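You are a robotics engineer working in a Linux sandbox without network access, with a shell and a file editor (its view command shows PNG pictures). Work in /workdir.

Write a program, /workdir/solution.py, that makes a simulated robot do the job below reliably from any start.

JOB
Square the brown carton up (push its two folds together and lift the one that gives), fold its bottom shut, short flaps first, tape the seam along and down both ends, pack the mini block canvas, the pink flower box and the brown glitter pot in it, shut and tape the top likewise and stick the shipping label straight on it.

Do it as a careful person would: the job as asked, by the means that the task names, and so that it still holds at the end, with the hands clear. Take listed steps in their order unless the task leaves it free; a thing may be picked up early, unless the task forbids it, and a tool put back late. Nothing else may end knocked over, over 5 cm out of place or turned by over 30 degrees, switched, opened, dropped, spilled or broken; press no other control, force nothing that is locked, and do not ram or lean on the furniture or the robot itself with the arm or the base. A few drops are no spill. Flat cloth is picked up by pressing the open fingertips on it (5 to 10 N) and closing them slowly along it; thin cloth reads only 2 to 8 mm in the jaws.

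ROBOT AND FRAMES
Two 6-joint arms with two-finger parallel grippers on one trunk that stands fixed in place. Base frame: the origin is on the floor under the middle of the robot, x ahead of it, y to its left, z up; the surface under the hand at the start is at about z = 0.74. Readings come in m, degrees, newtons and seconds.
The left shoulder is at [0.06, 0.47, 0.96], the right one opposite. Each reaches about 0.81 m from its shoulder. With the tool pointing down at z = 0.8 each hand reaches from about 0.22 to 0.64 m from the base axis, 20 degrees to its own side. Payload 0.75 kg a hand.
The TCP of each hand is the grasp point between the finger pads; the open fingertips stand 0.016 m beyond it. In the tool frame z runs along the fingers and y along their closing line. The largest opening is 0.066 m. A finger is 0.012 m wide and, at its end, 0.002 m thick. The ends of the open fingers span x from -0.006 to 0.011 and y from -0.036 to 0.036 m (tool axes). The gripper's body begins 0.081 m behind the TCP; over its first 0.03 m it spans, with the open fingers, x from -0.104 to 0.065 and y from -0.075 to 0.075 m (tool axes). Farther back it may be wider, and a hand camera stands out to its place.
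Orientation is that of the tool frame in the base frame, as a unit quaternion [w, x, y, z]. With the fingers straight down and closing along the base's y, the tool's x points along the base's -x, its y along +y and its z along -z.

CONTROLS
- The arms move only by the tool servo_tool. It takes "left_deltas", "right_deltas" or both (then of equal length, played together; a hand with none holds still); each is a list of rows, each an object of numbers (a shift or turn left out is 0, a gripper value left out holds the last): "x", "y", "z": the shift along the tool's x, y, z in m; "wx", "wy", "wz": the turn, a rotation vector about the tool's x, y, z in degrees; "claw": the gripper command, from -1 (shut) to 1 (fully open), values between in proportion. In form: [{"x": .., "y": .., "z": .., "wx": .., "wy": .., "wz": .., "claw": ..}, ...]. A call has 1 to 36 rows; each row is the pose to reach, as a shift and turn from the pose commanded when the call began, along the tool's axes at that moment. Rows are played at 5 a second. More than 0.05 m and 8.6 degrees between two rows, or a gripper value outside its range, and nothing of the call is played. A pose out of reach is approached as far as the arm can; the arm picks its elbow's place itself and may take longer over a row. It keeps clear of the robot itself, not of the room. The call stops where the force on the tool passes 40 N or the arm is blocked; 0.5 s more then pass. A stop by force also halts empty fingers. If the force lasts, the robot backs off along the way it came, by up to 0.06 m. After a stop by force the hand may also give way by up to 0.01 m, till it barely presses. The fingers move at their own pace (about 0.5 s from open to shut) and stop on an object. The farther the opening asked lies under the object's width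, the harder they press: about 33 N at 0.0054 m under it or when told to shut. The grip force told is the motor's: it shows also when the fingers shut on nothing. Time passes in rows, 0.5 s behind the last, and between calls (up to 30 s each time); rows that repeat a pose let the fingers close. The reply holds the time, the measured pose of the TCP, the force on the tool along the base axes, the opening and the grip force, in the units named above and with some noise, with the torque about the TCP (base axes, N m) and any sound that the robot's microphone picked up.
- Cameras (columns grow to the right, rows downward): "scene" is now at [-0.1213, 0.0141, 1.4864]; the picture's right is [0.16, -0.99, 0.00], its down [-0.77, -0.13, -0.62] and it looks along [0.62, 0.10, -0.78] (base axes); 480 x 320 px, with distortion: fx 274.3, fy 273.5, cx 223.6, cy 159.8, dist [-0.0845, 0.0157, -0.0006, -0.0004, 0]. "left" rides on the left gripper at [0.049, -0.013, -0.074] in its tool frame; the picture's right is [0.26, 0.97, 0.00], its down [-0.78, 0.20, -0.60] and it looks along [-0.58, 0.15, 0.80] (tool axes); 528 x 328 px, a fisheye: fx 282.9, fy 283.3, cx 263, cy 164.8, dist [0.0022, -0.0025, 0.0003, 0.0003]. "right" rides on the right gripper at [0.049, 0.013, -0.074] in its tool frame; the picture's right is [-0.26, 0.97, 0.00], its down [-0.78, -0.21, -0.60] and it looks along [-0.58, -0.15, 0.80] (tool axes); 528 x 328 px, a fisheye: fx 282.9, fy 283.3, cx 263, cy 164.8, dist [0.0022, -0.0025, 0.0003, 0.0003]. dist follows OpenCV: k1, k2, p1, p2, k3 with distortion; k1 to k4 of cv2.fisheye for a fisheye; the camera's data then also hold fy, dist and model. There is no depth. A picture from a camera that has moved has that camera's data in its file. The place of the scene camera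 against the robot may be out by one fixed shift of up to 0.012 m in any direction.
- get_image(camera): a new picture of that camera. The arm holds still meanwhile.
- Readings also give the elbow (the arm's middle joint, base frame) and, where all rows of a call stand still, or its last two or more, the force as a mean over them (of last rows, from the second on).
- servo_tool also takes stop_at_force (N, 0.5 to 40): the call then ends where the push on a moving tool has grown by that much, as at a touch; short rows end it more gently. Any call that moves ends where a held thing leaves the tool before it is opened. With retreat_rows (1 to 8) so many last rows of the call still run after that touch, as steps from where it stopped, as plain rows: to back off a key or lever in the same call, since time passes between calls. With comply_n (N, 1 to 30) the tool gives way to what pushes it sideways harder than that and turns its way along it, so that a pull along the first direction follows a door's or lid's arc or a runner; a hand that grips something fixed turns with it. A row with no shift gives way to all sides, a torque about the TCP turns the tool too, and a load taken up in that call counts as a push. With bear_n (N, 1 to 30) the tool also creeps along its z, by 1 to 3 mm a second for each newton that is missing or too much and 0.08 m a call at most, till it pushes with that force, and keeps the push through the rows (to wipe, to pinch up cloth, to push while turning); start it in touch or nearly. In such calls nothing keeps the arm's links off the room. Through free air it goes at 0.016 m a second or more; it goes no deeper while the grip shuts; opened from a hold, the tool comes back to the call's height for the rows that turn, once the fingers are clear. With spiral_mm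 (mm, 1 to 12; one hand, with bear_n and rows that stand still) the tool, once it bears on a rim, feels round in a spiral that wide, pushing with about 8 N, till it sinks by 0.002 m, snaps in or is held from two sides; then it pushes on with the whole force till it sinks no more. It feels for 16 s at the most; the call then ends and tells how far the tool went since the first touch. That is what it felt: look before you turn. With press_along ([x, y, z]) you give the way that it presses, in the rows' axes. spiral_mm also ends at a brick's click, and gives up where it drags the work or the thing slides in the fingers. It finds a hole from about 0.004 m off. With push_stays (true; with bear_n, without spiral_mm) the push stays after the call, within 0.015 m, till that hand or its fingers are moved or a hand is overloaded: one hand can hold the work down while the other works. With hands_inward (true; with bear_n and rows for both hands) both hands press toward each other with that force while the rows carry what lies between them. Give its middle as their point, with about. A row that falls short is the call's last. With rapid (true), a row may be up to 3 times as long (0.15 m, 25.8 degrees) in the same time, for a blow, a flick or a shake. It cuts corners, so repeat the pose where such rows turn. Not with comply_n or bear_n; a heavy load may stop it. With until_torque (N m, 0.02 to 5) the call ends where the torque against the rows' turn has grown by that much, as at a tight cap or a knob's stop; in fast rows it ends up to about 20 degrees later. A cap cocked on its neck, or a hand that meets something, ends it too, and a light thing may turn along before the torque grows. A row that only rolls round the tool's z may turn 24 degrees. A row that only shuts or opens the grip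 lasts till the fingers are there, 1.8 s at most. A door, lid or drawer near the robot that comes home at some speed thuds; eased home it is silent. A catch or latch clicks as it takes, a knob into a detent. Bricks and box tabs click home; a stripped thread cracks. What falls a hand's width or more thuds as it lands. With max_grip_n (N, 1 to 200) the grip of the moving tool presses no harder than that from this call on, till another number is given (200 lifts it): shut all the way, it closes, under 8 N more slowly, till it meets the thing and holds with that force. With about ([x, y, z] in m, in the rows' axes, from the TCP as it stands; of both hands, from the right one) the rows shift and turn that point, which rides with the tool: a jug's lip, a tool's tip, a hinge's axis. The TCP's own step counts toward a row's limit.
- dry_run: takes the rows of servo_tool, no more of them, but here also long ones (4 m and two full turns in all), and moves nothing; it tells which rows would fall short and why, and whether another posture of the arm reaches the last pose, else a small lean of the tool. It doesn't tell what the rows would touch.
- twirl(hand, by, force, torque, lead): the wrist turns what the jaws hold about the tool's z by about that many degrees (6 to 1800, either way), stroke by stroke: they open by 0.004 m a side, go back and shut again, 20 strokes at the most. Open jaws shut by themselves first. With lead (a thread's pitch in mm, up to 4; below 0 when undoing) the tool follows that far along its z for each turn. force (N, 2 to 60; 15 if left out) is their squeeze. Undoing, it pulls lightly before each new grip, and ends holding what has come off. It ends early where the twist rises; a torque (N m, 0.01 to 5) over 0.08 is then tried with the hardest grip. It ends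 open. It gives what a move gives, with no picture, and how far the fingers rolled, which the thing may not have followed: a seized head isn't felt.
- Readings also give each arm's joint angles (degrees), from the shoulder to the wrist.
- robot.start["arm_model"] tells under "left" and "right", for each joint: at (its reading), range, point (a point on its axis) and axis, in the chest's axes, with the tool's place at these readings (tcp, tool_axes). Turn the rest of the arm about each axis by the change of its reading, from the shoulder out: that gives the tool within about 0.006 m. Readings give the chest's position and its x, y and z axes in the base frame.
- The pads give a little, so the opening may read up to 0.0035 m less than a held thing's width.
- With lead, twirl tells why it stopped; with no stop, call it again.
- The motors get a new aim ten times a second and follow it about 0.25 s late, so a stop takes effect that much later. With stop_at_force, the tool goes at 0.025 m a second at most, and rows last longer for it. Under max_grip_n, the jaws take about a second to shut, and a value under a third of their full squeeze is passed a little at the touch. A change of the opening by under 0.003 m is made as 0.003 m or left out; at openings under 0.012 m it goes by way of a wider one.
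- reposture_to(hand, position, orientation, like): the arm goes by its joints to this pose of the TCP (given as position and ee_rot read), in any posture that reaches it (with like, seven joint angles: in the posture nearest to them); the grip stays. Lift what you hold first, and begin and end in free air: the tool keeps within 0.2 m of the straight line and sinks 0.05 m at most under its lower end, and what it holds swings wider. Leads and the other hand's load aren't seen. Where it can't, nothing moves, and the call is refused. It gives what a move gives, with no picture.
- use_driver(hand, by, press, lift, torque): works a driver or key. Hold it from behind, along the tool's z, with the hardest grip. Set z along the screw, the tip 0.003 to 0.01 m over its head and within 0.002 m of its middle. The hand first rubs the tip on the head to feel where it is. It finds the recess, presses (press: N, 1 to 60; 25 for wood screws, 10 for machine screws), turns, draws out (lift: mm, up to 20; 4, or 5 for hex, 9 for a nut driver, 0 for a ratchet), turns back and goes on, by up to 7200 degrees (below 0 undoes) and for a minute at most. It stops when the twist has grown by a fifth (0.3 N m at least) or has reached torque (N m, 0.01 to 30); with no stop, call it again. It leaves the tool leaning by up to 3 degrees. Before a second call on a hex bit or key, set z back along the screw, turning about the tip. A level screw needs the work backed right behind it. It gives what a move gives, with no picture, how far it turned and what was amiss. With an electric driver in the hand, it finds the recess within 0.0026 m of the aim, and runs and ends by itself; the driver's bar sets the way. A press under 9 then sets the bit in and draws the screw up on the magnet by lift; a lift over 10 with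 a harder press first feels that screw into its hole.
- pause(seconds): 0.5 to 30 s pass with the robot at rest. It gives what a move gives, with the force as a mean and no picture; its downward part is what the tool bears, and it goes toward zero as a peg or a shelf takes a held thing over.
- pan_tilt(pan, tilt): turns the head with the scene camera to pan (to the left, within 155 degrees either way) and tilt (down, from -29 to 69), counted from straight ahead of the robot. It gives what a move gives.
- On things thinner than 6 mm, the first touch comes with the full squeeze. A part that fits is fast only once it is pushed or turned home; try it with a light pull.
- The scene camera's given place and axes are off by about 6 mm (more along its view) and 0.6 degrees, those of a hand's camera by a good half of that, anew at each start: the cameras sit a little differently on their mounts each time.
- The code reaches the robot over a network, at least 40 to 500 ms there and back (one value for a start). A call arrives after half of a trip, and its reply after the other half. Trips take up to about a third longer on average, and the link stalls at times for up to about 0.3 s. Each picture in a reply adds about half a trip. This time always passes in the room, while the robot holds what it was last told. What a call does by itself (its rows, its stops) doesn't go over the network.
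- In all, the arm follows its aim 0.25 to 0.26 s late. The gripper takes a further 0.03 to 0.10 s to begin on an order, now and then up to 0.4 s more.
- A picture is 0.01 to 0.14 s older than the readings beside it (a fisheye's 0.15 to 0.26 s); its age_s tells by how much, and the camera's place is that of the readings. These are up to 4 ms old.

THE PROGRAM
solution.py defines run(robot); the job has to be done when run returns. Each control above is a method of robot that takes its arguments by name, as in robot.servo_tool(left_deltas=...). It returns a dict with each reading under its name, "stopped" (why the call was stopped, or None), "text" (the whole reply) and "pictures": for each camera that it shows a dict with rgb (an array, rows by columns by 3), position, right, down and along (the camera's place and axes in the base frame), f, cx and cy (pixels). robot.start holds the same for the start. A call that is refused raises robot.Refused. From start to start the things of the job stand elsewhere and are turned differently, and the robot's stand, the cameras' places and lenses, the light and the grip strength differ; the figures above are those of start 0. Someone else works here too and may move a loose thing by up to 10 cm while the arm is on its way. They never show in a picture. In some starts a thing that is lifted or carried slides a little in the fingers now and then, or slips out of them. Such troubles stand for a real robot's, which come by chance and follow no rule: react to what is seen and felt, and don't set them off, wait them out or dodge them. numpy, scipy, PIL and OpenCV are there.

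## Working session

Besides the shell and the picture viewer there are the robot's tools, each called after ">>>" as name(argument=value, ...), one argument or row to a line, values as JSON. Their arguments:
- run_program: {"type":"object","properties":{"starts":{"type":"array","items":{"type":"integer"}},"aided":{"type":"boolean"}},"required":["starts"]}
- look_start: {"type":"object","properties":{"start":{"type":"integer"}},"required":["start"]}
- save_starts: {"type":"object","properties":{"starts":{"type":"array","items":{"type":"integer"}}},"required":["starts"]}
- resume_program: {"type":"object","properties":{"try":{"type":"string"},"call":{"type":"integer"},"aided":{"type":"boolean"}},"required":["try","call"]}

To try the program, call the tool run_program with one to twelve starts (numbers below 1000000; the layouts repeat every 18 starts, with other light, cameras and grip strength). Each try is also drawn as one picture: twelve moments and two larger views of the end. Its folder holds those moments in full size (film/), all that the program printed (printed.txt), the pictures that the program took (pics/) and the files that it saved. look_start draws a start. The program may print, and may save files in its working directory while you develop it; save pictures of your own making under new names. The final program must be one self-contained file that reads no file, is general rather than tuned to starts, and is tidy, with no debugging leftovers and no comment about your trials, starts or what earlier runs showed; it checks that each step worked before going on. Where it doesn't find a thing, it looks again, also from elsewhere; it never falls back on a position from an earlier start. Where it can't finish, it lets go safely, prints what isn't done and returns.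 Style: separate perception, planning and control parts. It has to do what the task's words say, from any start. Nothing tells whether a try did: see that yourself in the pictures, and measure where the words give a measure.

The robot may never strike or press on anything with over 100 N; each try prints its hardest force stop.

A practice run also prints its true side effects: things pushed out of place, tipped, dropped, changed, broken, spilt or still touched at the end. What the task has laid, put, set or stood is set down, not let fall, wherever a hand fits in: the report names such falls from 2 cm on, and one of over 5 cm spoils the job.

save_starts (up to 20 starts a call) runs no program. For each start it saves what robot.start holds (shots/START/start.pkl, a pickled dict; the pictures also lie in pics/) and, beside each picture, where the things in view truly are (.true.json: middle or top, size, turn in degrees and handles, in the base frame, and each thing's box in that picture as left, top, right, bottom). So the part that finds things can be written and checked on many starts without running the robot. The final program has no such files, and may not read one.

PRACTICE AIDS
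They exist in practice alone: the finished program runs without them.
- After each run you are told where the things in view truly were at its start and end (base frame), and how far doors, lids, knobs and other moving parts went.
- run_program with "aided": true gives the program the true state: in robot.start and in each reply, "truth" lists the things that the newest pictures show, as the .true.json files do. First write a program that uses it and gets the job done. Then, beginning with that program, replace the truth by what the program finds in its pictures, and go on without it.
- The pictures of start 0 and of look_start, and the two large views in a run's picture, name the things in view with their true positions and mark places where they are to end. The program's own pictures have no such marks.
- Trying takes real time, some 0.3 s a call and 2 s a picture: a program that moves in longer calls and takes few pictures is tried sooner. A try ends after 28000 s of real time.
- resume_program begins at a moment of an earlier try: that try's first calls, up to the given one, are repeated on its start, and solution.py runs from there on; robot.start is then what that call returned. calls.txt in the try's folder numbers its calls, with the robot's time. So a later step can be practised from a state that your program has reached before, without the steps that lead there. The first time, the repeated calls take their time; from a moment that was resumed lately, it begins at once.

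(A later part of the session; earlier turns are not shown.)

```bash
cd /workdir; cat src/bot.py dev/dbg.py dev/collect.py tools.py data.py sim.py mk.sh
```

```text
# ======================================================================================
# Control
# ======================================================================================

class Bot:
    """Moves the hands through true poses in the base frame, making up for the give, sag and friction of the joints."""
    GIVE = vec(0.8, 0.29, 0.3, 1.0, 1.3, 5.4)  # degrees for each N m
    SAG = vec(0, 0.156, 0.12, 0.6, 0.45, 0)
    FRICTION = vec(0.17, 0.08, 0.33, 0.15, 0.17, 0.12)  # degrees
    LOADED_FRICTION = vec(0, 0.1, 0, 0, 0, 0)

    def __init__(self, robot):
        self.robot = robot
        self.now = dict(robot.start)
        self.arms = {hand: Arm(hand) for hand in HANDS}
        self.heard = ""
        self.command, self.goal, self.slide, self.push, self.burden = {}, {}, {}, {}, {}
        for hand in HANDS:
            self.bear(hand)
            self.resync(hand)

    def bear(self, hand, weight=0.0, centre=ZERO, contact=ZERO):
        """Tells what the hand holds: its weight, its centre and the point that pushes (tool axes)."""
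        self.burden[hand] = weight, centre, contact

    def readings(self, hand):
        """The joint readings, made finer by the reading of the tool's pose."""
        near = vec(*self.now[hand + "_joint angles"])[[0, 1, 3, 4, 5, 6]]
        w, x, y, z = self.now[hand + "_ee_rot"]
        q = self.arms[hand].ik(vec(*self.now[hand + "_position"]), Rotation.from_quat([x, y, z, w]).as_matrix(), near)
        return q if np.abs(q - near).max() < 0.5 else near

    def where(self, hand):
        return Pose(*self.arms[hand].fk(self.readings(hand) + self.arms[hand].offset))

    def posture(self, hand):
        """The true joint angles that the arm aims at."""
        return self.goal[hand] + self.arms[hand].offset

    def aim(self, hand):
        return Pose(*self.arms[hand].fk(self.posture(hand)), None, self.push[hand])

    def gap(self, hand):
        return self.now[hand + "_finger_gap"]

    def listen(self):
        """What was heard since the last time of asking."""
        heard, self.heard = self.heard, ""
        return heard

    def resync(self, hand):
        """Works out the commanded joint angles from the readings and the load on the motors."""
        arm, q = self.arms[hand], self.readings(hand)
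        _, _, points, axes = arm.chain(q)
        load = np.r_[np.cross(axes, points[3] - points)[:3] @ self.now[hand + "_ft_force"],
                     axes[3:] @ self.now[hand + "_ft_torque"]]
        self.command[hand] = q - self.GIVE * load - self.SAG * arm.weight(q)
        self.goal[hand], self.slide[hand], self.push[hand] = q, np.zeros(6), ZERO

    def commands(self, hand, rows):
        """For each row: the joint command, its goal, the way that the joints slide and the push."""
        arm, last, slide, out = self.arms[hand], self.goal[hand], self.slide[hand], []
        held, centre, contact = self.burden[hand]
        for q, _, push in rows:
            q = q - arm.offset
            p, R, points, axes = arm.chain(q)
            effort = np.cross(axes, p + R @ contact - points) @ push + np.cross(axes, p + R @ centre - points) @ Z * held
            weight = arm.weight(q)
            slide, last = np.clip(slide + (q - last) / 0.2, -1, 1), q
            friction = slide * (self.FRICTION + self.LOADED_FRICTION * abs(weight))
            out.append((q - self.SAG * weight + self.GIVE * effort + friction, q, slide, push))
        return out

    def call(self, name, **arguments):
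        try:
            reply = getattr(self.robot, name)(**arguments)
        except self.robot.Refused as refusal:
            raise Trouble(f"the robot refused {name}: {refusal}") from refusal
        self.heard += "".join(line for line in reply["text"].splitlines() if line.startswith("heard"))
        self.now.update(reply)

    def picture(self, camera):
        self.call("get_image", camera=camera)
        return View(self.now["pictures"][camera], self.readings(camera) if camera in HANDS else None)

    @staticmethod
    def delta(origin, pose, gap):
        values = np.r_[origin[1].T @ (pose[0] - origin[0]), np.degrees(rotvec(origin[1].T @ pose[1]))]
        row = dict(zip(("x", "y", "z", "wx", "wy", "wz"), map(float, values)))
        return row if gap is None else dict(row, claw=float(np.clip(2 * gap / OPEN - 1, -1, 1)))

    def play(self, rows, **options):
        """rows: for each hand a list of (true joint angles, gap, push). Returns why it stopped, or None."""
        commands = {hand: self.commands(hand, r) for hand, r in rows.items()}
        poses = {hand: [self.arms[hand].fk(c[0]) for c in commands[hand]] for hand in rows}
        total, i = max(map(len, rows.values())), 0
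        while i < total:
            origin = {hand: self.arms[hand].fk(self.command[hand]) for hand in rows}
            deltas, j = {hand: [] for hand in rows}, i
            while j < total and max(map(len, deltas.values())) < 30:
                if j > i and any(angle_between(origin[hand][1], poses[hand][j][1]) > 115 for hand in rows):
                    break
                legs = {hand: (poses[hand][j - 1] if j > i else origin[hand], poses[hand][j]) for hand in rows}
                n = max(pieces(a, b, 0.049, 8.4) for a, b in legs.values())
                for hand, (a, b) in legs.items():
                    deltas[hand] += [self.delta(origin[hand], between(a, b, (k + 1) / n), rows[hand][j][1]) for k in range(n)]
                j += 1
            self.call("servo_tool", **{hand + "_deltas": d for hand, d in deltas.items()}, **options)
            if self.now["stopped"] or "out of reach" in self.now["text"]:
                for hand in HANDS if self.now["stopped"] else rows:
                    self.resync(hand)
                return self.now["stopped"] or "a row fell short"
            for hand in rows:
                self.command[hand], self.goal[hand], self.slide[hand], self.push[hand] = commands[hand][j - 1]
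            i = j
        return None

    def move(self, step=0.027, turn=6.0, hold=0, **ways):
        """ways: for each hand a pose or a list of poses, joined by straight lines; the hands keep in step."""
        ways = {hand: [self.aim(hand)] + (way if isinstance(way, list) else [way]) for hand, way in ways.items()}
        rows = {hand: [] for hand in ways}
        last = {hand: self.posture(hand) for hand in ways}
        for k in range(1, max(map(len, ways.values()))):
            n = max(max(pieces(w[k - 1], w[k], step, turn), math.ceil(np.linalg.norm(w[k].push - w[k - 1].push) / 3))
                    for w in ways.values())
            t, dt = 0.0, 1 / n
            while t < 1 - 1e-6:
                u = min(t + dt, 1.0)
                q = {hand: self.arms[hand].ik(*between(w[k - 1], w[k], u), last[hand]) for hand, w in ways.items()}
                if max(np.abs(q[hand] - last[hand]).max() for hand in ways) > 10 and dt > 0.1 / n:
                    dt /= 2
                    continue
                for hand, w in ways.items():
                    if self.arms[hand].margin(q[hand]) < min(-2, self.arms[hand].margin(last[hand]) - 0.1):
                        raise Trouble(f"the {hand} hand does not reach {np.round(w[k].p, 2)}")
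                    rows[hand].append((q[hand], w[k].gap, w[k - 1].push * (1 - u) + w[k].push * u))
                last, t, dt = q, u, min(2 * dt, 1 / n)
        return self.play({hand: r + r[-1:] * hold for hand, r in rows.items()})

    def shift(self, hand, *offsets, **pace):
        return self.move(**{hand: [shifted(self.aim(hand), by) for by in offsets]}, **pace)

    def grip(self, hand, gap, rows=3, force=200):
        return self.play({hand: [(self.posture(hand), gap, self.push[hand])] * rows}, max_grip_n=force)

    def travel(self, hand, stops, gap, pace=1.0, hold=2):
        """Goes by the joints through the given postures."""
        stops = [self.posture(hand)] + list(stops)
        rows = []
        for start, end in zip(stops, stops[1:]):
            line = joint_line(start, end)
            poses = [self.arms[hand].fk(q) for q in line]
            cost = [max(0.01, np.linalg.norm(b[0] - a[0]) / 0.04, np.abs(dq).max() / 8, angle_between(a[1], b[1]) / 7.5)
                    for a, b, dq in zip(poses, poses[1:], np.diff(line, axis=0))]
            spent = np.r_[0, np.cumsum(cost)] / pace
            for mark in np.linspace(0, spent[-1], math.ceil(spent[-1]) + 1)[1:]:
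                rows.append((vec(*(np.interp(mark, spent, angles) for angles in line.T)), gap, ZERO))
        return self.play({hand: rows + rows[-1:] * hold})

    def swing_to(self, hand, q):
        """Has the robot itself take the arm to a posture, for where rows cannot lead it."""
        read = q - self.arms[hand].offset
        p, R = self.arms[hand].fk(read)
        x, y, z, w = Rotation.from_matrix(R).as_quat()
        self.call("reposture_to", hand=hand, position=p.tolist(), orientation=[w, x, y, z],
                  like=np.insert(read, 2, 0).tolist())
        self.resync(hand)
import pickle, builtins
np.set_printoptions(precision=3, suppress=True, linewidth=220)
_LOG = open("log.txt", "w")
def log(*a):
    builtins.print(*a, file=_LOG, flush=True)
class Rec:
    """wraps the robot, records all replies"""
    def __init__(self, robot):
        self.r = robot; self.start = robot.start; self.Refused = robot.Refused
        self.f = open("rec.pkl", "wb"); self.n = 0; self.T = {t['name']: t for t in robot.start.get('truth') or []}
        pickle.dump(("start", {}, robot.start), self.f)
    def __getattr__(self, name):
        fn = getattr(self.r, name)
        def call(**k):
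            out = fn(**k); self.n += 1
            self.T.update({t['name']: t for t in out.get('truth') or []})
            o = dict(out)
            if name != 'get_image': o.pop('pictures', None)
            pickle.dump((name, {a: v for a, v in k.items() if 'deltas' not in a}, o), self.f); self.f.flush()
            if out.get('stopped') or 'out of reach' in out['text']: log('   !! call', self.n, 'STOP', (out.get('stopped') or 'short')[:110])
            return out
        return call
    def note(self, *a):
        pickle.dump(("note", {}, a), self.f); self.f.flush()
def st(b, tag="", hands=HANDS):
    s = f"[{tag}] t={b.now['time']:.0f} n={b.robot.n}"
    for h in hands:
        p, R = b.where(h)[:2]; a = b.aim(h)
        s += f" | {h[0]} {p} e{np.round((p-a[0])*1000)} r{angle_between(R,a[1]):.1f} F{np.round(b.now[h+'_ft_force'])} g{b.gap(h)}"
    log(s, b.heard)
EYES={'left':[((.32,.15,.99),-60),((.39,.09,1.06),-60),((.23,.04,1.0),-60),((.24,.01,1.03),60),((.51,.10,.99),30),((.34,.05,1.0),0),((.28,.0,.95),-90),((.42,.10,.95),-30),((.30,.10,1.12),90),((.20,-.02,1.06),0)],
'right':[((.27,-.40,1.03),60),((.25,-.32,.98),-60),((.24,-.16,.99),60),((.48,-.21,1.0),30),((.45,-.15,1.04),-30),((.42,-.45,.98),0),((.46,-.45,.93),-60),((.33,-.25,1.1),0),((.30,-.45,.95),90),((.36,-.12,1.02),-60)]}
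def run(robot):
    b=Bot(Rec(robot)); R=b.robot; pl=Planner(b.arms)
    pl.things['leaflet']=[Block.spanning((.62,-.45,.74),(.9,.10,1.0))]; pl.things['low']=[Block.spanning((.2,-.8,.74),(.9,.5,.82))]
    def go(h,P):
        t=pl.track(h,[P],b.posture(h)); o=pl.body(OTHER[h],b.posture(OTHER[h]),OPEN)
        if t.margin<2: log('unreachable',h,P.p); return False
        stops=pl.route(h,b.posture(h),t.joints[0],OPEN,o); b.travel(h,stops,OPEN)
        d=np.abs(b.readings(h)-t.joints[0]).max()
        if d>5 or len(stops)>1: log('go',h,P.p,len(stops),'dq',round(d),t.joints[0].round(),b.readings(h).round())
        if d>20: b.resync(h)
        return True
    def pic(h,tag): R.note(tag); b.picture(h)
    b.call('pan_tilt',pan=-10,tilt=48)
    for h in HANDS: go(h,Pose(vec(.33,.5*SIDE[h]-.15*(h=='right'),1.08),tool(20*SIDE[h],20)))
    pic('scene','first')
    T=R.T; t=T['brown carton inside']; c=at_height(np.array(t['top'])+.05*heading(t['yaw']+90)+.08*heading(t['yaw']),.74)
    for h in ('right','left'):
        for eye,roll in EYES[h]:
            if go(h,looking(h,vec(*eye),c,roll)): pic(h,'calib')
        if h=='right':
            g=T['red tape gun']; p=np.array(g['centre'])+rot(Z,g['yaw'])@vec(-.04,-.0165,-.0085); Rg=tool(g['yaw'],35)
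            go(h,Pose(p-Rg[:,2]*.13,Rg)); pic(h,'gun high'); b.move(right=Pose(p-Rg[:,2]*.07,Rg),hold=2); pic(h,'gun low'); go(h,HOME[h])
    for n in ('mini block canvas','pink flower box','brown glitter pot'):
        t=T[n]; p=at_height(t['centre'],.775); yaw=-50+wrap(t['yaw']+90+50,180) if 'pot' not in n else -45
        for lean in (15,25,35):
            if pl.track('left',[Pose(p-tool(yaw,lean)[:,2]*.085,tool(yaw,lean))]).margin>5: break
        if go('left',Pose(p-tool(yaw,lean)[:,2]*.085,tool(yaw,lean))): pic('left',n)
    t=T['shipping label']; p=np.array(t['centre']); e=heading(t['yaw']+90)
    if go('left',looking('left',p-heading(-15)*.18+Z*.19,p)): pic('left','label')
    go('left',HOME['left']); pic('scene','last')
import sys,json,glob,pickle,os
for _f in ('base','things','sight','route','ways','bot','job'):
    if os.path.exists(f'/workdir/src/{_f}.py'): exec(compile(open(f'/workdir/src/{_f}.py').read(),f'/workdir/src/{_f}.py','exec'))
np.set_printoptions(precision=4, suppress=True, linewidth=200)
def load(png):
    d=json.load(open(png[:-4]+'.json')); d['rgb']=cv2.imread(png)[:,:,::-1].copy(); return View(d)
def last(k=-1): return sorted(glob.glob('/workdir/runs/*'),key=lambda s:(int(s.split('/')[-1].split('_')[0]),s))[k]
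def rec(run):
    out=[]
    with open(run+'/rec.pkl','rb') as f:
        while True:
            try: out.append(pickle.load(f))
            except EOFError: return out
def sheet(ims,cols,scale=1,out='/workdir/v/a.png'):
    h=max(i.shape[0] for i in ims); w=max(i.shape[1] for i in ims)
    ims=[np.pad(i if i.ndim==3 else np.dstack([i]*3),((0,h-i.shape[0]),(0,w-i.shape[1]),(0,0))) for i in ims]; ims+=[ims[0]*0]*(-len(ims)%cols)
    im=np.vstack([np.hstack(ims[i:i+cols]) for i in range(0,len(ims),cols)]).astype(np.uint8)
    cv2.imwrite(out,cv2.resize(im,None,fx=scale,fy=scale,interpolation=cv2.INTER_AREA if scale<1 else cv2.INTER_CUBIC)[:,:,::-1])
from tools import *
def pics(run):
    """[(tag, camera, View, truth)], all truth"""
    out=[]; now={}; tag=None; T={}; arms={h:Arm(h) for h in HANDS}
    for n,k,o in rec(run):
        if n=='note': tag=o[0]; continue
        now.update(o); t={x['name']:x for x in o.get('truth') or []}
        for a,x in t.items(): T.setdefault(a,x)
        if n=='get_image':
            c=k['camera']; q=None
            if c in HANDS:
                near=vec(*now[c+'_joint angles'])[[0,1,3,4,5,6]]; w,x,y,z=now[c+'_ee_rot']
                q=arms[c].ik(vec(*now[c+'_position']),Rotation.from_quat([x,y,z,w]).as_matrix(),near)
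                if np.abs(q-near).max()>.5: q=near
            out.append((tag,c,View(o['pictures'][c],q),t)); tag=None
    return out,T
"""kinematic stand-in for the robot: checks reach and row limits of a program"""
from tools import *
from tt import truths
import runpy
class Fake:
    class Refused(Exception): pass
    def __init__(s,start,truth):
        s.start=start; s.truth=truth; s.now=dict(start); s.K={h:Arm(h) for h in HANDS}; s.pose={}; s.q={}; s.t=0; s.warn=0
        for h in HANDS:
            s.q[h]=np.array(start[h+'_joint angles'])[[0,1,3,4,5,6]]; s.q[h]=s.q[h]-s.sag(h); s.pose[h]=s.K[h].fk(s.q[h])
    def sag(s,h): return vec(0,.156,.12,.6,.45,0)*s.K[h].weight(s.q[h])
    def out(s):
        for h in HANDS:
            q=s.q[h]+s.sag(h); p,R=s.K[h].fk(q); r=Rotation.from_matrix(R).as_quat()
            s.now.update({h+'_position':list(p),h+'_ee_rot':[r[3],*r[:3]],h+'_joint angles':[q[0],q[1],0,*q[2:]],h+'_ft_force':[0,0,0],h+'_ft_torque':[0,0,0],'time':round(s.t,1),'text':'','stopped':None})
        return dict(s.now)
    def servo_tool(s,**k):
        for h in HANDS:
            rows=k.get(h+'_deltas')
            if not rows: continue
            assert len(rows)<=36
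            p0,R0=s.pose[h]
            for r in rows:
                p=p0+R0@vec(*[r.get(a,0) for a in 'xyz']); R=R0@from_rotvec(np.radians([r.get(a,0) for a in('wx','wy','wz')]))
                assert np.linalg.norm(p-s.pose[h][0])<.05 and angle_between(R,s.pose[h][1])<8.6,'row too long'
                q=s.q[h].copy()
                for it in range(8):
                    pp,RR,pts,ax=s.K[h].chain(q); J=np.vstack([np.cross(ax,pp-pts).T,ax.T]); e=np.r_[p-pp,rotvec(R@RR.T)]
                    q+=np.degrees(J.T@np.linalg.solve(J@J.T+np.eye(6)*.002,e))
                m=s.K[h].margin(q)
                if np.abs(q-s.q[h]).max()>25 or m<-2:
                    s.warn+=1
                    if s.warn<4: print('WARN',h,p.round(3),q.round(),s.q[h].round(),round(m))
                s.q[h]=q; s.pose[h]=(p,R)
                if 'claw' in r: s.now[h+'_finger_gap']=(r['claw']+1)*.033
            n=len(rows)
        s.t+=n*.2+.7
        return s.out()
    def reposture_to(s,hand,position,orientation,like):
        s.q[hand]=np.array(like)[[0,1,3,4,5,6]]; s.pose[hand]=s.K[hand].fk(s.q[hand]); s.t+=3; return s.out()
    def get_image(s,camera): return {'text':'','pictures':s.start['pictures'],'truth':s.truth}
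    def pause(s,**k): return s.out()
    def pan_tilt(s,**k): return s.out()
if __name__=='__main__':
    os.makedirs('/tmp/f',exist_ok=True); os.chdir('/tmp/f')
    for a in sys.argv[1:]:
        T=truths(int(a)); T.setdefault('red tape gun',dict(name='red tape gun',centre=[.464,-.511,.769],yaw=10))
        f=Fake(pickle.load(open(f'/workdir/shots/{a}/start.pkl','rb')),[dict(t,name=n) for n,t in T.items()])
        runpy.run_path('/workdir/solution.py')['run'](f); print(a,'ok',round(f.t),'s'); print(open('log.txt').read()[:600],end='')
#!/bin/bash
# mk.sh [dev files] : src/*.py (+ dev files) -> solution.py
cd /workdir; : > solution.py; first=1
for f in src/base.py src/things.py src/sight.py src/route.py src/ways.py src/bot.py src/job.py "$@"; do
  [ -f $f ] || continue; [ $first = 1 ] || printf '\n\n' >> solution.py; first=0; cat $f >> solution.py; done; python3 -m py_compile solution.py
```

```bash
cd /workdir; cat t_cal.py t_cal2.py t_cal3.py
```

```text
from data import *
import time
def draw(shot,view,solids,im=None,col=(0,0,255)):
    im=np.clip(shot.rgb,0,255).astype(np.uint8) if im is None else im
    mix,_=outline(view,solids)
    for a in view.project(mix@np.vstack(solids)): cv2.circle(im,(int(round(a[0])),int(round(a[1]))),1 if view.fisheye else 0,col,-1)
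    return im
def trueflat(T):
    t=T['brown carton']; return Flat(at_height(np.array(t['centre'])+.08*heading(t['yaw']),TABLE),t['yaw']+180)
if __name__=='__main__':
  ims=[]
  for run in sys.argv[1:]:
    P,T=pics(run); t0=time.time(); arms={h:Arm(h) for h in HANDS}
    cast={c:table_colour([v for t,k,v,_ in P if k==c and t in('first','calib')]) for c in HANDS+('scene',)}
    scene=Shot(P[0][2],cast['scene']); flat=find_flat(scene); tf=trueflat(T)
    shots={h:[Shot(v,cast[h]) for t,k,v,_ in P if k==h and t=='calib'] for h in HANDS}
    head,err,fl=calibrate(arms,flat,scene,shots)
    print(run[-2:],'first',((flat.p-tf.p)[:2]*1000).round(),'after',((fl.p-tf.p)[:2]*1000).round(1),round(fl.yaw-tf.yaw,1),'n',len(err),'med',np.median(err).round(2),'<1',(err<1).mean().round(2),'L',arms['left'].offset.round(1),'R',arms['right'].offset.round(1),'head',(head*vec(1e3,1e3,1e3,57,57,57)).round(1),round(time.time()-t0))
    pickle.dump((arms['left'].offset,arms['left'].mount,arms['right'].offset,arms['right'].mount,head,cast),open(run+'/cal.pkl','wb'))
    if len(sys.argv)==2 or run==sys.argv[1]:
        for h in HANDS:
            for s in shots[h]:
                v=s.view.on_arm(arms[h],arms[h].offset,arms[h].mount); im=draw(s,v,fl.solids())
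                for l in fl.creases():
                    for a in v.project(np.linspace(l[0],l[1],8)): cv2.circle(im,(int(round(a[0])),int(round(a[1]))),1,(255,0,0),-1)
                ims.append(im)
  sheet(ims,4,.9)
from t_cal import *
D=[]
for run in sys.argv[1:]:
    P,T=pics(run); arms={h:Arm(h) for h in HANDS}; tf=trueflat(T); C=pickle.load(open(run+'/cal.pkl','rb')); cast=C[5]
    for h,off,mnt in (('left',C[0],C[1]),('right',C[2],C[3])):
        for t,k,v,_ in P:
            if k!=h or t!='calib': continue
            s=Shot(v,cast[h]); v1=v.on_arm(arms[h],off,mnt)
            def place(x):
                R=from_rotvec(x[3:]); c=tf.p; return v1.placed(c+R@(v1.p-c)+x[:3],R@v1.R)
            x,e=adjust([watch_outline(s,s.card(),lambda x:tf.solids(),place),watch_creases(s,lambda x:tf.creases(),place)],[.03]*3+[.05]*3,(14,9,6,4,3,3))
            D.append((run,h,v,place(x),tf.p))
            if run[-1] in '28': print(run[-1],h[0],v.joints.round(),(x[:3]*1000).round(1),np.degrees(x[3:]).round(2),np.median(e).round(2),len(e))
pickle.dump(D,open('v/camtrue.pkl','wb'))
from tools import *
D=pickle.load(open('v/camtrue.pkl','rb'))
for run in sorted({d[0] for d in D}):
  o=run[-1]
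  for h in HANDS:
    arm=Arm(h); d=[x for x in D if x[0]==run and x[1]==h]
    for sb in (1e-3,10):
        def f(x):
            out=[]
            for _,_,v,w,c in d:
                u=v.on_arm(arm,x[:6],np.r_[x[6:9]/1000,np.radians(x[9:12])]); R=w.R@u.R.T
                out.append(np.r_[(w.p+R@(c-u.p-x[12:]/1000)-c)*1000,np.degrees(rotvec(R))*3])
            return np.r_[np.ravel(out),x[:6]/4,x[6:9]/3,x[9:12]/.35,x[12:]/sb]
        r=least_squares(f,np.zeros(15),loss='soft_l1'); e=r.fun[:6*len(d)].reshape(-1,6)
        o+=f" {h[0]} cost {r.cost:4.0f} rms {np.sqrt((e[:,:3]**2).mean()):.1f} {np.sqrt((e[:,3:]**2).mean())/3:.2f} m{r.x[6:9].round()}"+(f" base{r.x[12:].round()} |" if sb>1 else '')
  print(o)
```

```bash
cd /workdir; python3 t_cal.py runs/072_start9 runs/072_start12 runs/072_start16; python3 t_cal2.py runs/072_start9 runs/072_start12 runs/072_start16; python3 t_cal3.py
```

```text
t9 first [  4. -18.] after [2.6 0.7] 0.4 n 3832 med 0.41 <1 0.78 L [-0.9 -0.3  0.2  2.3 -0.5  1.2] R [ 0.5  0.1  0.1 -1.1 -1.3 -2.7] head [0.2 6.6 4.6 0.6 0.2 0.4] 4
12 first [-6. -4.] after [3.1 5.6] 0.7 n 3644 med 0.38 <1 0.81 L [-1.2 -0.5  1.3  1.5 -0.6  0.4] R [ 0.6  0.4 -0.4  0.3 -1.2 -1.4] head [ 2.9  2.6  1.6  0.1 -0.1  0.6] 4
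16 first [19. -7.] after [-2.1 -4.2] -0.5 n 3770 med 0.44 <1 0.76 L [ 1.9  0.1  0.  -3.9 -1.8  2.2] R [-0.   0.3  0.2 -2.7  0.6 -4.6] head [-10.8   3.6   7.1  -0.1   0.6  -0.3] 4
2 l [ 34.  17. 110.  79.  50. -39.] [-5.9  1.   3.8] [-0.13  0.7  -0.97] 0.32 167
2 l [36. 31. 69. 51. 67. -1.] [-3.6 -1.6  2.1] [-0.16  0.84 -0.79] 0.27 178
2 l [ 58.  13. 112.  93.  16. -27.] [-4.4 -3.9  1.3] [ 0.27  0.24 -0.63] 0.19 160
2 l [ 77.  31.  68. -36.  66.  -9.] [-6.7 -2.6  3.4] [ 0.13  0.41 -0.98] 0.31 186
2 l [ 39.  44.  48.  21.  64. -81.] [-2.8 -4.9 -0.3] [-0.01  0.39 -0.53] 0.41 206
2 l [ 53.  29.  73.  16.  50. -19.] [-5.2 -1.1  2.8] [ 0.17  0.52 -0.62] 0.32 183
2 l [ 56.  31. 107. -35. -33. 125.] [-6.1 -2.2  2.3] [ 0.17  0.46 -0.69] 0.35 169
2 l [ 36.  39.  71.  51.  58. -42.] [-3.2 -4.4  0.7] [-0.09  0.09 -0.61] 0.36 160
2 l [ 71.   9.  91. -41.  53. -50.] [-5.4 -0.1  4.6] [ 0.32  0.9  -0.67] 0.32 180
2 l [72. 25. 68. -9. 60. 33.] [-5.2 -5.1  1.3] [ 0.13  0.07 -0.92] 0.27 152
2 r [-10. -20. 140.  54.  58. -16.] [-5.6 -7.6  2.8] [ 0.06  0.51 -0.59] 0.21 177
2 r [ 54.  -7. 132. -41.  54.  16.] [-6.6 -6.7  2.3] [ 0.41  0.69 -0.65] 0.28 187
2 r [ 69.  -5. 137. 106. -42.  15.] [-4.6 -4.3  0.9] [ 0.43  0.54 -0.59] 0.23 139
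2 r [ 26.  18.  95.   5.  48. 104.] [-3.1 -6.   0.8] [ 0.17  0.37 -0.55] 0.31 144
2 r [34. 36. 55. -0. 94. 64.] [-3.1 -5.9  0.6] [ 0.05  0.52 -0.54] 0.33 167
2 r [  3.  12. 103.  19.  64. -67.] [-3.  -5.3 -0.3] [ 0.21  0.08 -0.5 ] 0.31 170
2 r [   6.   10.  122.   31.   25. -142.] [-3.3 -8.7  0.3] [ 0.02  0.24 -0.37] 0.41 165
2 r [31.  0. 96.  4. 76. 36.] [-5.1 -5.3  4.1] [ 0.74  0.84 -0.41] 0.28 195
2 r [-26.  10. 142.  77.  69. -45.] [-3.5 -5.5  0. ] [-0.24  0.07 -0.71] 0.28 179
2 r [ 49.  38.  57. -18. 103.  36.] [-4.2 -4.8  1.8] [ 0.24  0.85 -0.88] 0.33 179
2 l cost   35 rms 1.5 0.38 m[ 1.  1. -9.] l cost   27 rms 1.5 0.20 m[ 3.  1. -8.] base[7. 4. 8.] | r cost   31 rms 1.4 0.36 m[-3. -3. -5.] r cost   23 rms 1.1 0.31 m[-4. -2. -2.] base[-4. -2.  1.] |
6 l cost   20 rms 1.2 0.22 m[ 0. -0. -3.] l cost   17 rms 1.2 0.16 m[-1. -0. -2.] base[-2.  2. -3.] | r cost   41 rms 1.9 0.47 m[-2. -3. -0.] r cost   23 rms 1.0 0.37 m[-2. -3. -1.] base[6. 1. 3.] |
9 l cost   36 rms 1.2 0.54 m[-2.  0. -5.] l cost   27 rms 1.2 0.40 m[-2. -1. -4.] base[ 9.  7. -0.] | r cost   29 rms 1.5 0.32 m[-2.  0. -5.] r cost   23 rms 1.2 0.32 m[-3.  0. -4.] base[-3. -3.  0.] |
```

```bash
cd /workdir; cat exp/box.py exp/gun.py exp/tape.py exp/pack.py exp/e34.py exp/e35.py
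```

```text
LOCAL={'':(0,-.08175,0),' back wall':(0,.08175,0),' left wall':(.11175,0,0),' right wall':(-.11175,0,0)}
PIV={}
for e,u in (('bottom',-1),('top',1)):
    PIV.update({f' front {e} flap':(0,-.08175,u*.0555),f' back {e} flap':(0,.08175,u*.0555),f' left {e} flap':(.11175,0,u*.052),f' right {e} flap':(-.11175,0,u*.052)})
def truebox(b,cams=('scene',),keys=('carton',)):
    if fake(b) and hasattr(b,'expect'): return b.expect
    T={}
    for c in cams:
        b.look(c); T.update({t['name']:t for t in b.now.get('truth',[])})
    A,B=[],[]; s=''
    for n,t in sorted(T.items()):
        k=n.replace('brown carton','')
        if k in LOCAL: A.append(LOCAL[k]); B.append(t['centre'])
        if k in PIV: A.append(PIV[k]); B.append(t['pivot'])
        if 'now' in t: s+=f" {''.join(w[0] if w!='bottom' else 'B' for w in k.split())}={t['now']:.0f}"
    A,B=np.array(A),np.array(B)
    M=Rot.align_vectors(B-B.mean(0),A-A.mean(0))[0].as_matrix(); c=B.mean(0)-M@A.mean(0)
    print('    box',c,'a',M[:,0],'u',M[:,2],'res',round(np.abs(A@M.T+c-B).max(),4),s, [t for n,t in T.items() if 'tape' in n and 'gun' not in n])
    b.now['truth']=list(T.values())
    return c,M
both=lambda f: {h:f(h) for h in HANDS}
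def level(M):
    return unit(M[:,0]*vec(1,1,0))
def square(b,A,e,goal,ge):
    """A: middle of the left fold; e: direction to the right fold"""
    gl,gr=.005,.0155
    OL,OR=(.002,-gl/2-.002,.014),(.002,gr/2+.002,.014)
    yaw=lambda e: bearing(e)+90
    L=lambda A,e,d,z,lean=30: tip(vec(*(A+e*d)[:2],z),rot(Z,yaw(e))@rot(X,-lean)@tool(0),OL,claw_for(gl))
    RR=lambda A,e,d,z,lean=30: tip(vec(*(A+e*d)[:2],z),rot(Z,yaw(e))@rot(X,lean)@tool(0),OR,claw_for(gr))
    def arc(A,e,th,push,lean=30,radial=False):
        a=math.radians(th); p=vec(.22+.16*math.cos(a),.16*math.sin(a)); p=p-unit(p-vec(.22*radial,0))*push
        return RR(A,e,p[0],.7435+p[1],lean)
    b.move(left=L(A,e,-.01,.80),right=RR(A,e,.39,.80))
    b.move(left=L(A,e,-.007,.7465),right=RR(A,e,.387,.7495),step=.015,hold=2); st(b,'down')
    b.move(left=L(A,e,.008,.7465),right=RR(A,e,.355,.7505),step=.004,hold=2); st(b,'sq')
    b.move(left=[L(A,e,.008,.7465)]*2,right=[RR(A,e,.352,.765),RR(A,e,.35,.785)],step=.005,hold=2); st(b,'lift')
    assert ang(b)>6
    l,r=[],[]
    for th in np.arange(20,96,5):
        t=np.clip((th-30)/50,0,1); At=A+(goal-A)*t; et=unit(e+(ge-e)*t)
        l.append(L(At,et,.004,np.interp(th,[20,30,80,95],[.750,.759,.759,.754]),np.interp(th,[55,85],[30,42]))); r.append(arc(At,et,th,.012))
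    b.move(left=l,right=r,step=.012,hold=2); st(b,'open')
    assert ang(b)>70
    A,e=goal,ge; b.expect=(A+e*.11+vec(.025,0,.8235),np.column_stack([-e,Z,np.cross(-e,Z)]))
    b.move(right=arc(A,e,100,.010,radial=True),step=.008)
    P=b.aim('left'); b.move(left=[shifted(P,-e*.04+Z*.04),shifted(P,-e*.16+Z*.18)])
    lean=lambda t: np.interp(t,[100,140],[30,10])
    b.move(right=[arc(A,e,t,.008,lean(t),True) for t in np.arange(100,141,4)],step=.012,hold=3); st(b,'over',['right']); ang(b)
    b.move(right=[arc(A,e,t,-.003,lean(t),True) for t in np.arange(140,99,-4)]+[arc(A,e,90,-.03,30,True)],step=.012,hold=1); st(b,'back',['right']); ang(b)
    b.move(right=shifted(b.aim('right'),e*.08+Z*.03))
def hug(c,M,at,side,off,force,x):
    """x: direction of the hand camera"""
    a=M[:,0]*side; z=unit(-a+x*(.3 if side<0 else .1)); R=frame(z,np.cross(z,x))
    return Pose(c+M@vec(0,*at)+a*(.1135+off)-R@vec(.002,0,.016),R,1,-a*force)
def turn1(b,goal,ga):
    c,M=truebox(b); a=level(M); M=np.column_stack([a,Z,np.cross(a,Z)]); c=vec(c[0],c[1]-.004,.8235)
    P=lambda c,M,off,F=0: {h:hug(c,M,(.035,0),SIDE[h],off,F,M[:,2]) for h in HANDS}
    dy=wrap(bearing(ga)-bearing(a)); S=(-.004,7)
    way=[P(c+Z*.06,M,.05),P(c,M,.02),P(c,M,0),P(c,M,*S)]
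    for t in np.linspace(0,1,10):
        Mt=rot(Z,dy*t)@rot(a,90*t)@M; ct=c+(goal-c)*t; ct[2]=.74+.03+.0835*abs(Mt[2,1])+.1355*abs(Mt[2,2])
        way.append(P(ct,Mt,*S))
    ct[2]=.8755; b.expect=(ct,Mt); way+=[P(ct,Mt,*S),P(ct,Mt,0),P(ct,Mt,.02),P(ct+Z*.01,Mt,.025)]
    W=lambda i,j: {h:[w[h] for w in way[i:j]] for h in HANDS}
    b.approach(**W(0,99)); st(b,'appr')
    b.move(**W(1,2),hold=1); b.move(**W(2,4),step=.006,hold=2); st(b,'hug'); truebox(b)
    b.move(**W(4,5),step=.01); b.move(**W(5,14),step=.02,turn=5,hold=2); st(b,'turned'); truebox(b)
    b.move(**W(14,15),step=.006,hold=2); st(b,'set')
    b.move(**W(15,17),step=.008); b.move(**W(17,18)); st(b,'free')
def shorts(b,top,wait,H=.8755+.052):
    c,M=truebox(b); a=level(M); hd=bearing(a)
    def P(h,th,r=.062,lean=45,off=.002,F=0):
        s=SIDE[h]; t=math.radians(th); d=-a*s*math.sin(t)+Z*math.cos(t); o=a*s*math.cos(t)+Z*math.sin(t)
        p=vec(c[0],c[1],H)+a*s*.11175+d*r+o*off
        return tip(p,tool(hd+90+90*s,lean),(np.interp(th,[20,70],[-.003,.0065]),0,.016),1,-o*F*min(1,th/20))
    b.approach(**both(lambda h:[P(h,0,off=.03),P(h,45),P(h,90),P(h,140,.03,30)])); st(b,'appr')
    rr=lambda t: np.interp(t,[70,120],[.062,.04]); ll=lambda t:np.interp(t,[90,135,155],[45,30,22])
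    b.move(**both(lambda h:[P(h,t,rr(t),ll(t),F=.28/rr(t)) for t in range(0,top+1,5)]),step=.01,hold=2); st(b,top); truebox(b)
    for w in wait:
        b.move(**both(lambda h:P(h,top,rr(top),ll(top),F=.28/rr(top))),step=.01)
        b.call('pause',seconds=w); truebox(b)
        b.move(**both(lambda h:[P(h,t,rr(t),ll(t)) for t in range(top,49,-10)]),step=.01,hold=2); st(b,'rel'); truebox(b)
    b.move(**both(lambda h:shifted(b.aim(h),a*SIDE[h]*.08+Z*.06)))
def longs(b,H=.8755+.0555):
    c,M=truebox(b); a=level(M); f=np.cross(a,Z); hd=bearing(a); o=vec(c[0],c[1],H)
    def P(h,th,r=.062,off=.002,F=0):
        s=SIDE[h]; t=math.radians(th); d=-f*s*math.sin(t)+Z*math.cos(t); out=f*s*math.cos(t)+Z*math.sin(t)
        p=o+f*s*.08175+d*r+out*off; F=-out*F*min(1,th/20)
        if h=='right': return tip(p+a*.03,tool(hd-90,45),(np.interp(th,[20,70],[-.003,.0065]),0,.016),1,F)
        return tip(p+a*.03,tool(hd+180-10,62),(0.003,0,.014),-1,F)
    b.approach(left=[shifted(P('left',0,off=.035),a*.09+Z*.03),P('left',0,off=.035),P('left',90)],right=[shifted(P('right',0,off=.04),Z*.06),P('right',0),P('right',90)]); st(b,'appr')
    b.move(**both(lambda h:P(h,0,off=.025))); st(b,'ready')
    for t0 in (0,45):
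        b.move(**both(lambda h:[P(h,t,F=5) for t in range(t0,min(t0+46,86),5)]),step=.008,hold=2); st(b,t0+45); truebox(b)
    b.move(**both(lambda h:[P(h,t) for t in range(80,29,-10)]),step=.01,hold=2); st(b,'rel'); truebox(b)
    b.move(right=shifted(b.aim('right'),-f*.05-a*.1+Z*.08),left=shifted(b.aim('left'),f*.02+a*.05+Z*.08))
def press(b,TOP=.9345,s=.07):
    c,M=truebox(b); a=level(M); o=vec(c[0],c[1],TOP)
    L=lambda z,F=0: tip(o+a*s+Z*z,tool(bearing(a)+180,55),(.0065,0,.016),1,-Z*F)
    b.approach(left=[L(.10),L(0)]); b.move(left=L(.055))
    b.move(left=[L(.02,5),L(0,13)],step=.008,hold=2); st(b,'pressed',['left']); truebox(b)
    return L
def pinch(b,H=.8755+.052,gap=.011,wait=3):
    b.move(left=shifted(b.aim('left'),vec(-.03,.14,0)))
    for s in (-1,1):
        c,M=truebox(b); a=level(M); hd=bearing(a); o=vec(c[0],c[1],H); R=tool(hd-90,8)
        P=lambda g,z: tip(o+a*s*(.11175+np.interp(g,[.04,.066],[.004,.013])-g/2)+np.cross(a,Z)*.01+Z*z,R,(.002,0,.015),claw_for(g))
        if s<0: b.approach(right=[P(.066,.12),P(.066,-.028),P(.006,-.028)])
        b.move(right=[P(.066,.12),P(.066,.03)]); b.move(right=P(.066,-.03),step=.01,hold=1); st(b,'down',['right'])
        b.move(right=[P(g,-.03) for g in np.linspace(.06,gap,8)],hold=3); st(b,'shut',['right']); b.call('pause',seconds=wait); truebox(b)
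        b.move(right=[P(g,-.025) for g in np.linspace(gap+.005,.066,6)]+[P(.066,.03),P(.066,.12)],step=.02)
    truebox(b)
def park(b,*hands):
    P={'left':Pose(vec(.30,.22,.98),tool(-45,25),1),'right':Pose(vec(.36,-.46,1.0),tool(0,20),1)}
    b.approach(**{h:[P[h]] for h in hands})
def putgun(b,c=vec(.464,-.511,.769),yaw=10):
    G=rot(Z,yaw); h=c+G@GRIP; R=tool(yaw,GLEAN); holdgun(b)
    b.approach(right=[Pose(h+Z*.14,R),Pose(h,R)]); st(b,'over',['right'])
    b.move(right=Pose(h+Z*.02,R),step=.02); b.carry('right'); b.move(right=Pose(h,R),step=.006,hold=2); st(b,'down',['right'])
    b.grip('right',.6,3); b.move(right=Pose(h+Z*.12,R)); see(b,'right',keys=('gun',))
def hug2(c,M,at,side,off,force,x,pitch):
    a=M[:,0]*side; t=math.radians(pitch); z=-a*math.cos(t)+x*math.sin(t); R=frame(z,np.cross(z,x))
    return Pose(c+M@vec(0,*at)+a*(.1135+off)-R@vec(.002,0,.016),R,1,-a*force)
def flip(b,goal,ga):
    c,M=truebox(b); a=level(M); M=np.column_stack([a,np.cross(-Z,a),-Z]); c=vec(c[0],c[1],.8755)
    def P(c,M,t,off,F=0):
        a=M[:,0]; L=hug2(c,M,(0,.012),1,off,F,rot(a,25)@-M[:,2],np.interp(t,[0,.2,.5,1],[-20,-10,0,25]))
        return dict(left=L,right=tip(c+M[:,2]*.012-a*(.1135+off),tool(bearing(a)-20,68),(.002,0,.014),-1,a*F))
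    dy=wrap(bearing(ga)-bearing(a)); S=(-.004,7)
    way=[P(c+Z*.08,M,0,.05),P(c,M,0,.02),P(c,M,0,0),P(c,M,0,*S)]
    for t in np.linspace(0,1,19):
        Mt=rot(Z,dy*t-(bearing(a)+dy*t-98)*math.sin(math.pi*t))@rot(a,180*t)@M; ct=c+(goal-c)*t; ct[2]=.74+.03+.0835*abs(Mt[2,1])+max(-.1355*Mt[2,2],.059*Mt[2,2])
        way.append(P(ct,Mt,t,*S))
    ct[2]=.799; b.expect=(ct,Mt); way+=[P(ct,Mt,1,*S),P(ct,Mt,1,0),P(ct,Mt,1,.02),P(ct+Z*.12,Mt,1,.04)]
    W=lambda i,j: {h:[w[h] for w in way[i:j]] for h in HANDS}
    b.approach(**W(0,99)); st(b,'appr')
    b.move(**W(1,2),hold=1); b.move(**W(2,4),step=.006,hold=2); st(b,'hug'); truebox(b)
    b.move(**W(4,5),step=.01); truebox(b); b.move(**W(5,9),step=.02,turn=5); truebox(b); b.move(**W(9,14),step=.02,turn=5,hold=2); st(b,'half'); truebox(b)
    b.move(**W(14,23),step=.02,turn=5,hold=2); st(b,'turned'); truebox(b)
    b.move(**W(23,24),step=.006,hold=2); st(b,'set')
    b.move(**W(24,26),step=.008); b.move(**W(26,27)); st(b,'free'); truebox(b)
ROLLER=vec(.140,-.051,0); GRIP=vec(-.046,-.0165,-.0085); GLEAN=35; GCOM=vec(.03,-.005,0); GW=4.0
def gunpose(roller,back,tilt,gz,push=ZERO):
    gz=unit(gz); gx0=-unit(back); G=np.column_stack([gx0,np.cross(gz,gx0),gz])@rot(Z,-tilt)
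    return Pose(roller+G@(GRIP-ROLLER), G@tool(0,GLEAN),None,push)
def campose(h,eye,at,roll=0):
    d=unit(at-eye); s=SIDE[h]
    yaw=math.degrees(math.atan2(d[1],d[0])); lean=math.degrees(math.acos(-d[2]))
    R=tool(yaw,lean,roll); c=unit(vec(-.42,.14*s,.9)); ax=np.cross(c,Z)
    R=R@rot(ax,math.degrees(math.acos(c[2])))
    return Pose(eye-R@vec(.049,-.013*s,-.074),R)
def holdgun(b):
    T=tool(0,GLEAN).T; b.carry('right',GW,T@(GCOM-GRIP),T@(ROLLER-GRIP))
def truegun(b):
    if fake(b): return vec(.464,-.511,.769),10
    for cam in ('right','scene'):
        b.look(cam); g=truth(b,'red tape gun')
        if g: return np.array(g['centre']),g['yaw']
    return vec(.464,-.511,.769),10
def inhand(b):
    if fake(b): return ZERO
    c,_=truegun(b); P=b.read('right'); d=-(tool(0,GLEAN)@P.R.T@(c-P.p))-GRIP; print('   in hand',np.round(d*1000)); return d
def takegun(b,lift=.1):
    b.approach(right=[Pose(vec(.40,-.54,.90),tool(10,35),.6)])
    for k in range(4):
        c,yaw=truegun(b); G=rot(Z,yaw); h=c+G@GRIP; R=tool(yaw,GLEAN)
        b.move(right=Pose(h+Z*.05,R,.6))
        b.move(right=Pose(h,R),step=.015,hold=2)
        b.grip('right',-1,4,max_grip_n=200); holdgun(b)
        s=b.move(right=Pose(h+Z*lift,R),step=.015); st(b,'lift',['right'])
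        if not s:
            d=inhand(b)
            if np.abs(d).max()<.005: return
            b.move(right=Pose(h+Z*max(d[2],0),R),step=.012)
        b.carry('right'); b.grip('right',.6,3); b.move(right=Pose(h+Z*.12,R))
    raise Exception('no gun')
def gunframe(b):
    """origin and axes of the gun in the tool frame, from truth"""
    if fake(b): return -tool(0,28).T@GRIP,tool(0,28).T
    for cam in ('right','scene'):
        b.look(cam); g=truth(b,'red tape gun')
        if g: break
    P=b.read('right'); c=P.R.T@(g['centre']-P.p); d=P.R.T@(np.array(g['centre'])-g['handles'][0])
    lean=math.degrees(math.atan2(d[2],-d[0])); G=tool(0,lean).T
    print('   gun lean',round(lean,1),'tcp',np.round(-G.T@c*1000)); return c,G
def rollpose(F,roller,back,tilt,gz,push=ZERO):
    c,Gt=F; gx0=-unit(back); G=np.column_stack([gx0,np.cross(gz,gx0),gz])@rot(Z,-tilt); R=G@Gt.T
    return Pose(roller-R@(c+Gt@ROLLER),R,None,push)
def tape(b,up=-1):
    holdgun(b)
    def box(cams=('scene',)):
        nonlocal a,o,gz,f
        c,M=truebox(b,cams); a=level(M); o=c+up*M[:,2]*.059; gz=np.cross(Z,a); f=-gz
    a=o=gz=f=None; box(); F=(-tool(0,34).T@GRIP,tool(0,34).T)
    P=lambda s,z,t,Fa=0,Fz=0: rollpose(F,o+a*s+Z*z,a,t,gz,a*Fa+Z*Fz)
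    def where():
        cc,Gt=F; Q=b.read('right'); r=Q.p+Q.R@(cc+Gt@ROLLER)-o; G=Q.R@Gt
        return vec(r@a,r@gz,r[2]),math.degrees(math.atan2(-G[2,0],-G[:,0]@a))
    def go(tag,*w,step=.006,look=False):
        nonlocal F
        b.move(right=[P(*x) for x in w],step=step,turn=4,hold=2); h=b.heard; st(b,tag,['right'])
        if look: F=gunframe(b)
        r,t=where(); print('      roller',np.round(r*1000),round(t,1),'cmd',np.round(w[-1],3)); return h
    b.approach(right=[P(-.16,0,74),P(-.15,-.05,76),P(-.1255,.022,70),P(.09,.012,50),P(.1255,-.01,28)]); F=gunframe(b)
    go('front',(-.15,-.05,76),step=.015,look=True)
    go('touch',(-.1255,-.05,76),(-.1255,-.05,76,4)); go('touch',(-.1255,-.05,76,5)); go('touch',(-.1255,-.05,76,6))
    T=68
    go('up',(-.1255,-.02,76,6,2),(-.1255,-.005,74,5,3),(-.1255,.022,72,0,3),(-.108,.022,T,1),(-.106,.012,T,1,-7),(-.05,.012,T,2,-7))
    L=lambda s,n,z,F=0,hd=bearing(a)-35: tip(o+a*s+f*n+Z*z,tool(hd+180,60),(.0065,0,.014),-1,-Z*F)
    box(); b.move(left=shifted(b.aim('left'),Z*.03),step=.01); box()
    b.move(left=[L(.065,.062,.03)])
    go('along',(.02,.012,60,2,-7),(.085,.012,50,2,-6),look=True)
    b.move(left=[L(.065,.062,0),L(.065,.062,0,10)],step=.008,hold=2); st(b,'held')
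    go('along',(.108,.012,45,2,-5))
    go('edge',(.112,.013,45,2,-1),(.138,.010,40,1),(.135,-.008,30))
    for Fa in (3,4,5,6,7,8):
        if 'rip' in go('wall',(.1255,-.008,28,-Fa,0)): break
    box()
    for z in (-.018,-.028,-.038,-.048,-.055):
        h=go('down',(.1255,z,28,-Fa,-1))
        if 'snap' in h: break
    else:
        for t in (34,40,46,52,58):
            if 'snap' in go('tilt',(.1255,z,t,-Fa)): break
    go('out',(.15,z,45),(.17,.04,70),step=.012,look=True)
    b.move(right=[P(.05,.1,70),P(-.12,.06,65)])
    b.move(left=shifted(b.aim('left'),Z*.025+a*.02),step=.01)
ITEM={'mini block canvas':(.056,.035),'pink flower box':(.052,.034),'brown glitter pot':(.052,.04)}
def trueitem(b,name,cam):
    if fake(b): return b.items[name]
    for c in (cam,'scene'):
        b.look(c); t=truth(b,name)
        if t: print('    ',name,t['centre'],t['yaw'],t['tilt']); return np.array(t['centre']),t['yaw']+90
def best(b,h,ways):
    m=[b.posture(h,w)[1]-pen for w,pen in ways]; return ways[int(np.argmax(np.minimum(m,[15-p for _,p in ways])))][0]
def pick(b,h,name,yaw,lean,c):
    w,H=ITEM[name]; R=tool(yaw,lean); p=vec(c[0],c[1],.74+H-.004)
    b.approach(**{h:[Pose(p+Z*(.11 if h=='left' else .22),R,1),Pose(p,R)]}); b.move(**{h:Pose(p+Z*.035,R,1)},hold=1); st(b,'above',[h])
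    b.move(**{h:Pose(p,R,1)},step=.01,hold=1); b.grip(h,-1,7,max_grip_n=8); st(b,'grip',[h])
    b.move(**{h:Pose(p+Z*.04,R)},step=.012); st(b,'up',[h]); trueitem(b,name,h)
    return p[2]
def relay(b,name,spot,syaw):
    c,yaw=trueitem(b,name,'scene')
    if 'pot' in name: yaw=-40
    yaw=-50+wrap(yaw+50,180); lean=15 if np.linalg.norm(c[:2]-[.06,.47])<.55 else 25
    z=pick(b,'left',name,yaw,lean,c); R=tool(syaw,lean); p=vec(*spot[:2],z)
    b.move(left=[shifted(b.aim('left'),Z*.03),Pose(p+Z*.07,R)]); b.move(left=Pose(p,R),step=.01,hold=2); b.grip('left',1,3); b.move(left=Pose(p+Z*.1,R)); park(b,'left')
    if fake(b): b.items[name]=(p,syaw)
def stow(b,name,tilt,base,lean=12):
    c,yaw=trueitem(b,name,'scene'); w,H=ITEM[name]
    if 'pot' in name: yaw=23
    o,M=truebox(b); a=level(M); f=np.cross(a,Z); o=vec(o[0],o[1],0)
    pick(b,'right',name,23+wrap(yaw-23,180),lean,c)
    R=rot(a,tilt)@tool(bearing(a),lean); t=math.radians(abs(tilt))
    z=base+(H-.004)*math.cos(t)+w/2*math.sin(t)
    rail=-R[:,2]*.0875; p=o-f*(rail@f)-a*.004+Z*z
    b.move(right=Pose(b.aim('right').p*vec(1,1,0)+Z*.99,b.aim('right').R)); b.move(right=Pose(p*vec(1,1,0)+Z*.99,R),hold=1); truebox(b)
    b.move(right=Pose(p*vec(1,1,0)+Z*.88,R),step=.015,hold=1); st(b,'rim',['right']); truebox(b)
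    b.move(right=Pose(p+Z*.02,R),step=.01,hold=1); st(b,'in',['right']); truebox(b)
    b.move(right=Pose(p,R),step=.005,hold=2); st(b,'down',['right'])
    b.grip('right',1,4); b.move(right=Pose(p*vec(1,1,0)+Z*.99,R),step=.015); trueitem(b,name,'right'); truebox(b)
def lab(b,*cams):
    for c in cams:
        b.look(c); t=truth(b,'shipping label'); print('    ',c,t and {k:v for k,v in t.items() if k not in('name','box')})
def run(robot):
    b=mkbot(robot); robot=b.robot
    b.expect=(vec(.396,-.193,.797),np.column_stack([heading(112),np.cross(Z,heading(112)),Z]))
    c,M=truebox(b); a=level(M); o=vec(c[0],c[1],.856)
    b.approach(left=[campose('left',o+a*.26+Z*.06,o+a*.11-Z*.04)],right=[campose('right',o-a*.24+Z*.08,o-a*.11-Z*.04)]); b.look('left'); b.look('right'); park(b,'right')
    e=vec(.488,.176,.815); R=tool(0,75,90)
    P=lambda d,g,z=0: tip(e+X*d+Z*z,R,(.002,0,.014),claw_for(g))
    b.approach(left=[P(-.04,.025,.05),P(.015,.025)]); b.move(left=P(-.02,.025),hold=1); st(b,'before',['left']); lab(b,'left')
    b.move(left=P(.016,.025),step=.008,hold=2); st(b,'in',['left']); lab(b,'left')
    b.grip('left',-1,4,max_grip_n=200); st(b,'shut',['left']); lab(b,'left')
    for d,z in ((0,.005),(-.03,.01),(-.09,.02),(-.11,.1)):
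        b.move(left=P(d,0,z),step=.008,hold=1); st(b,d,['left']); lab(b,'left')
    lab(b,'scene')
def lab(b,*cams):
    for c in cams:
        b.look(c); t=truth(b,'shipping label'); print('    ',c,t and {k:v for k,v in t.items() if k not in('name','box','size')})
def run(robot):
    b=mkbot(robot); robot=b.robot
    b.expect=(vec(.396,-.193,.797),np.column_stack([heading(112),np.cross(Z,heading(112)),Z]))
    c,M=truebox(b); a=level(M); o=vec(c[0],c[1],.856); f=np.cross(a,Z); hd=bearing(a)
    L=lambda s,z,pitch,g=0: tip(o+a*s+Z*z,tool(hd+180,90-pitch,90),(.002,0,.014),claw_for(g))
    b.move(left=shifted(b.aim('left'),Z*.06))
    b.approach(left=[L(.06,.10,20),L(.045,.01,25),L(.12,.02,25)],right=[campose('right',o-a*.13-f*.13+Z*.12,o+a*.02+Z*.02)]); st(b,'over'); lab(b,'right','scene')
    for s,z,p in ((.035,.07,20),(.035,.055,20),(.040,.04,20),(.044,.025,22),(.046,.012,25),(.046,.005,25)):
        b.move(left=L(s,z,p),step=.008,hold=1); st(b,z,['left']); lab(b,'right')
    b.grip('left',claw_for(.012),3); lab(b,'right')
    b.move(left=L(.075,.008,25,.012),step=.008,hold=1); lab(b,'right')
    b.move(left=L(.12,.06,25,.012),step=.012,hold=1); lab(b,'right','scene')
```

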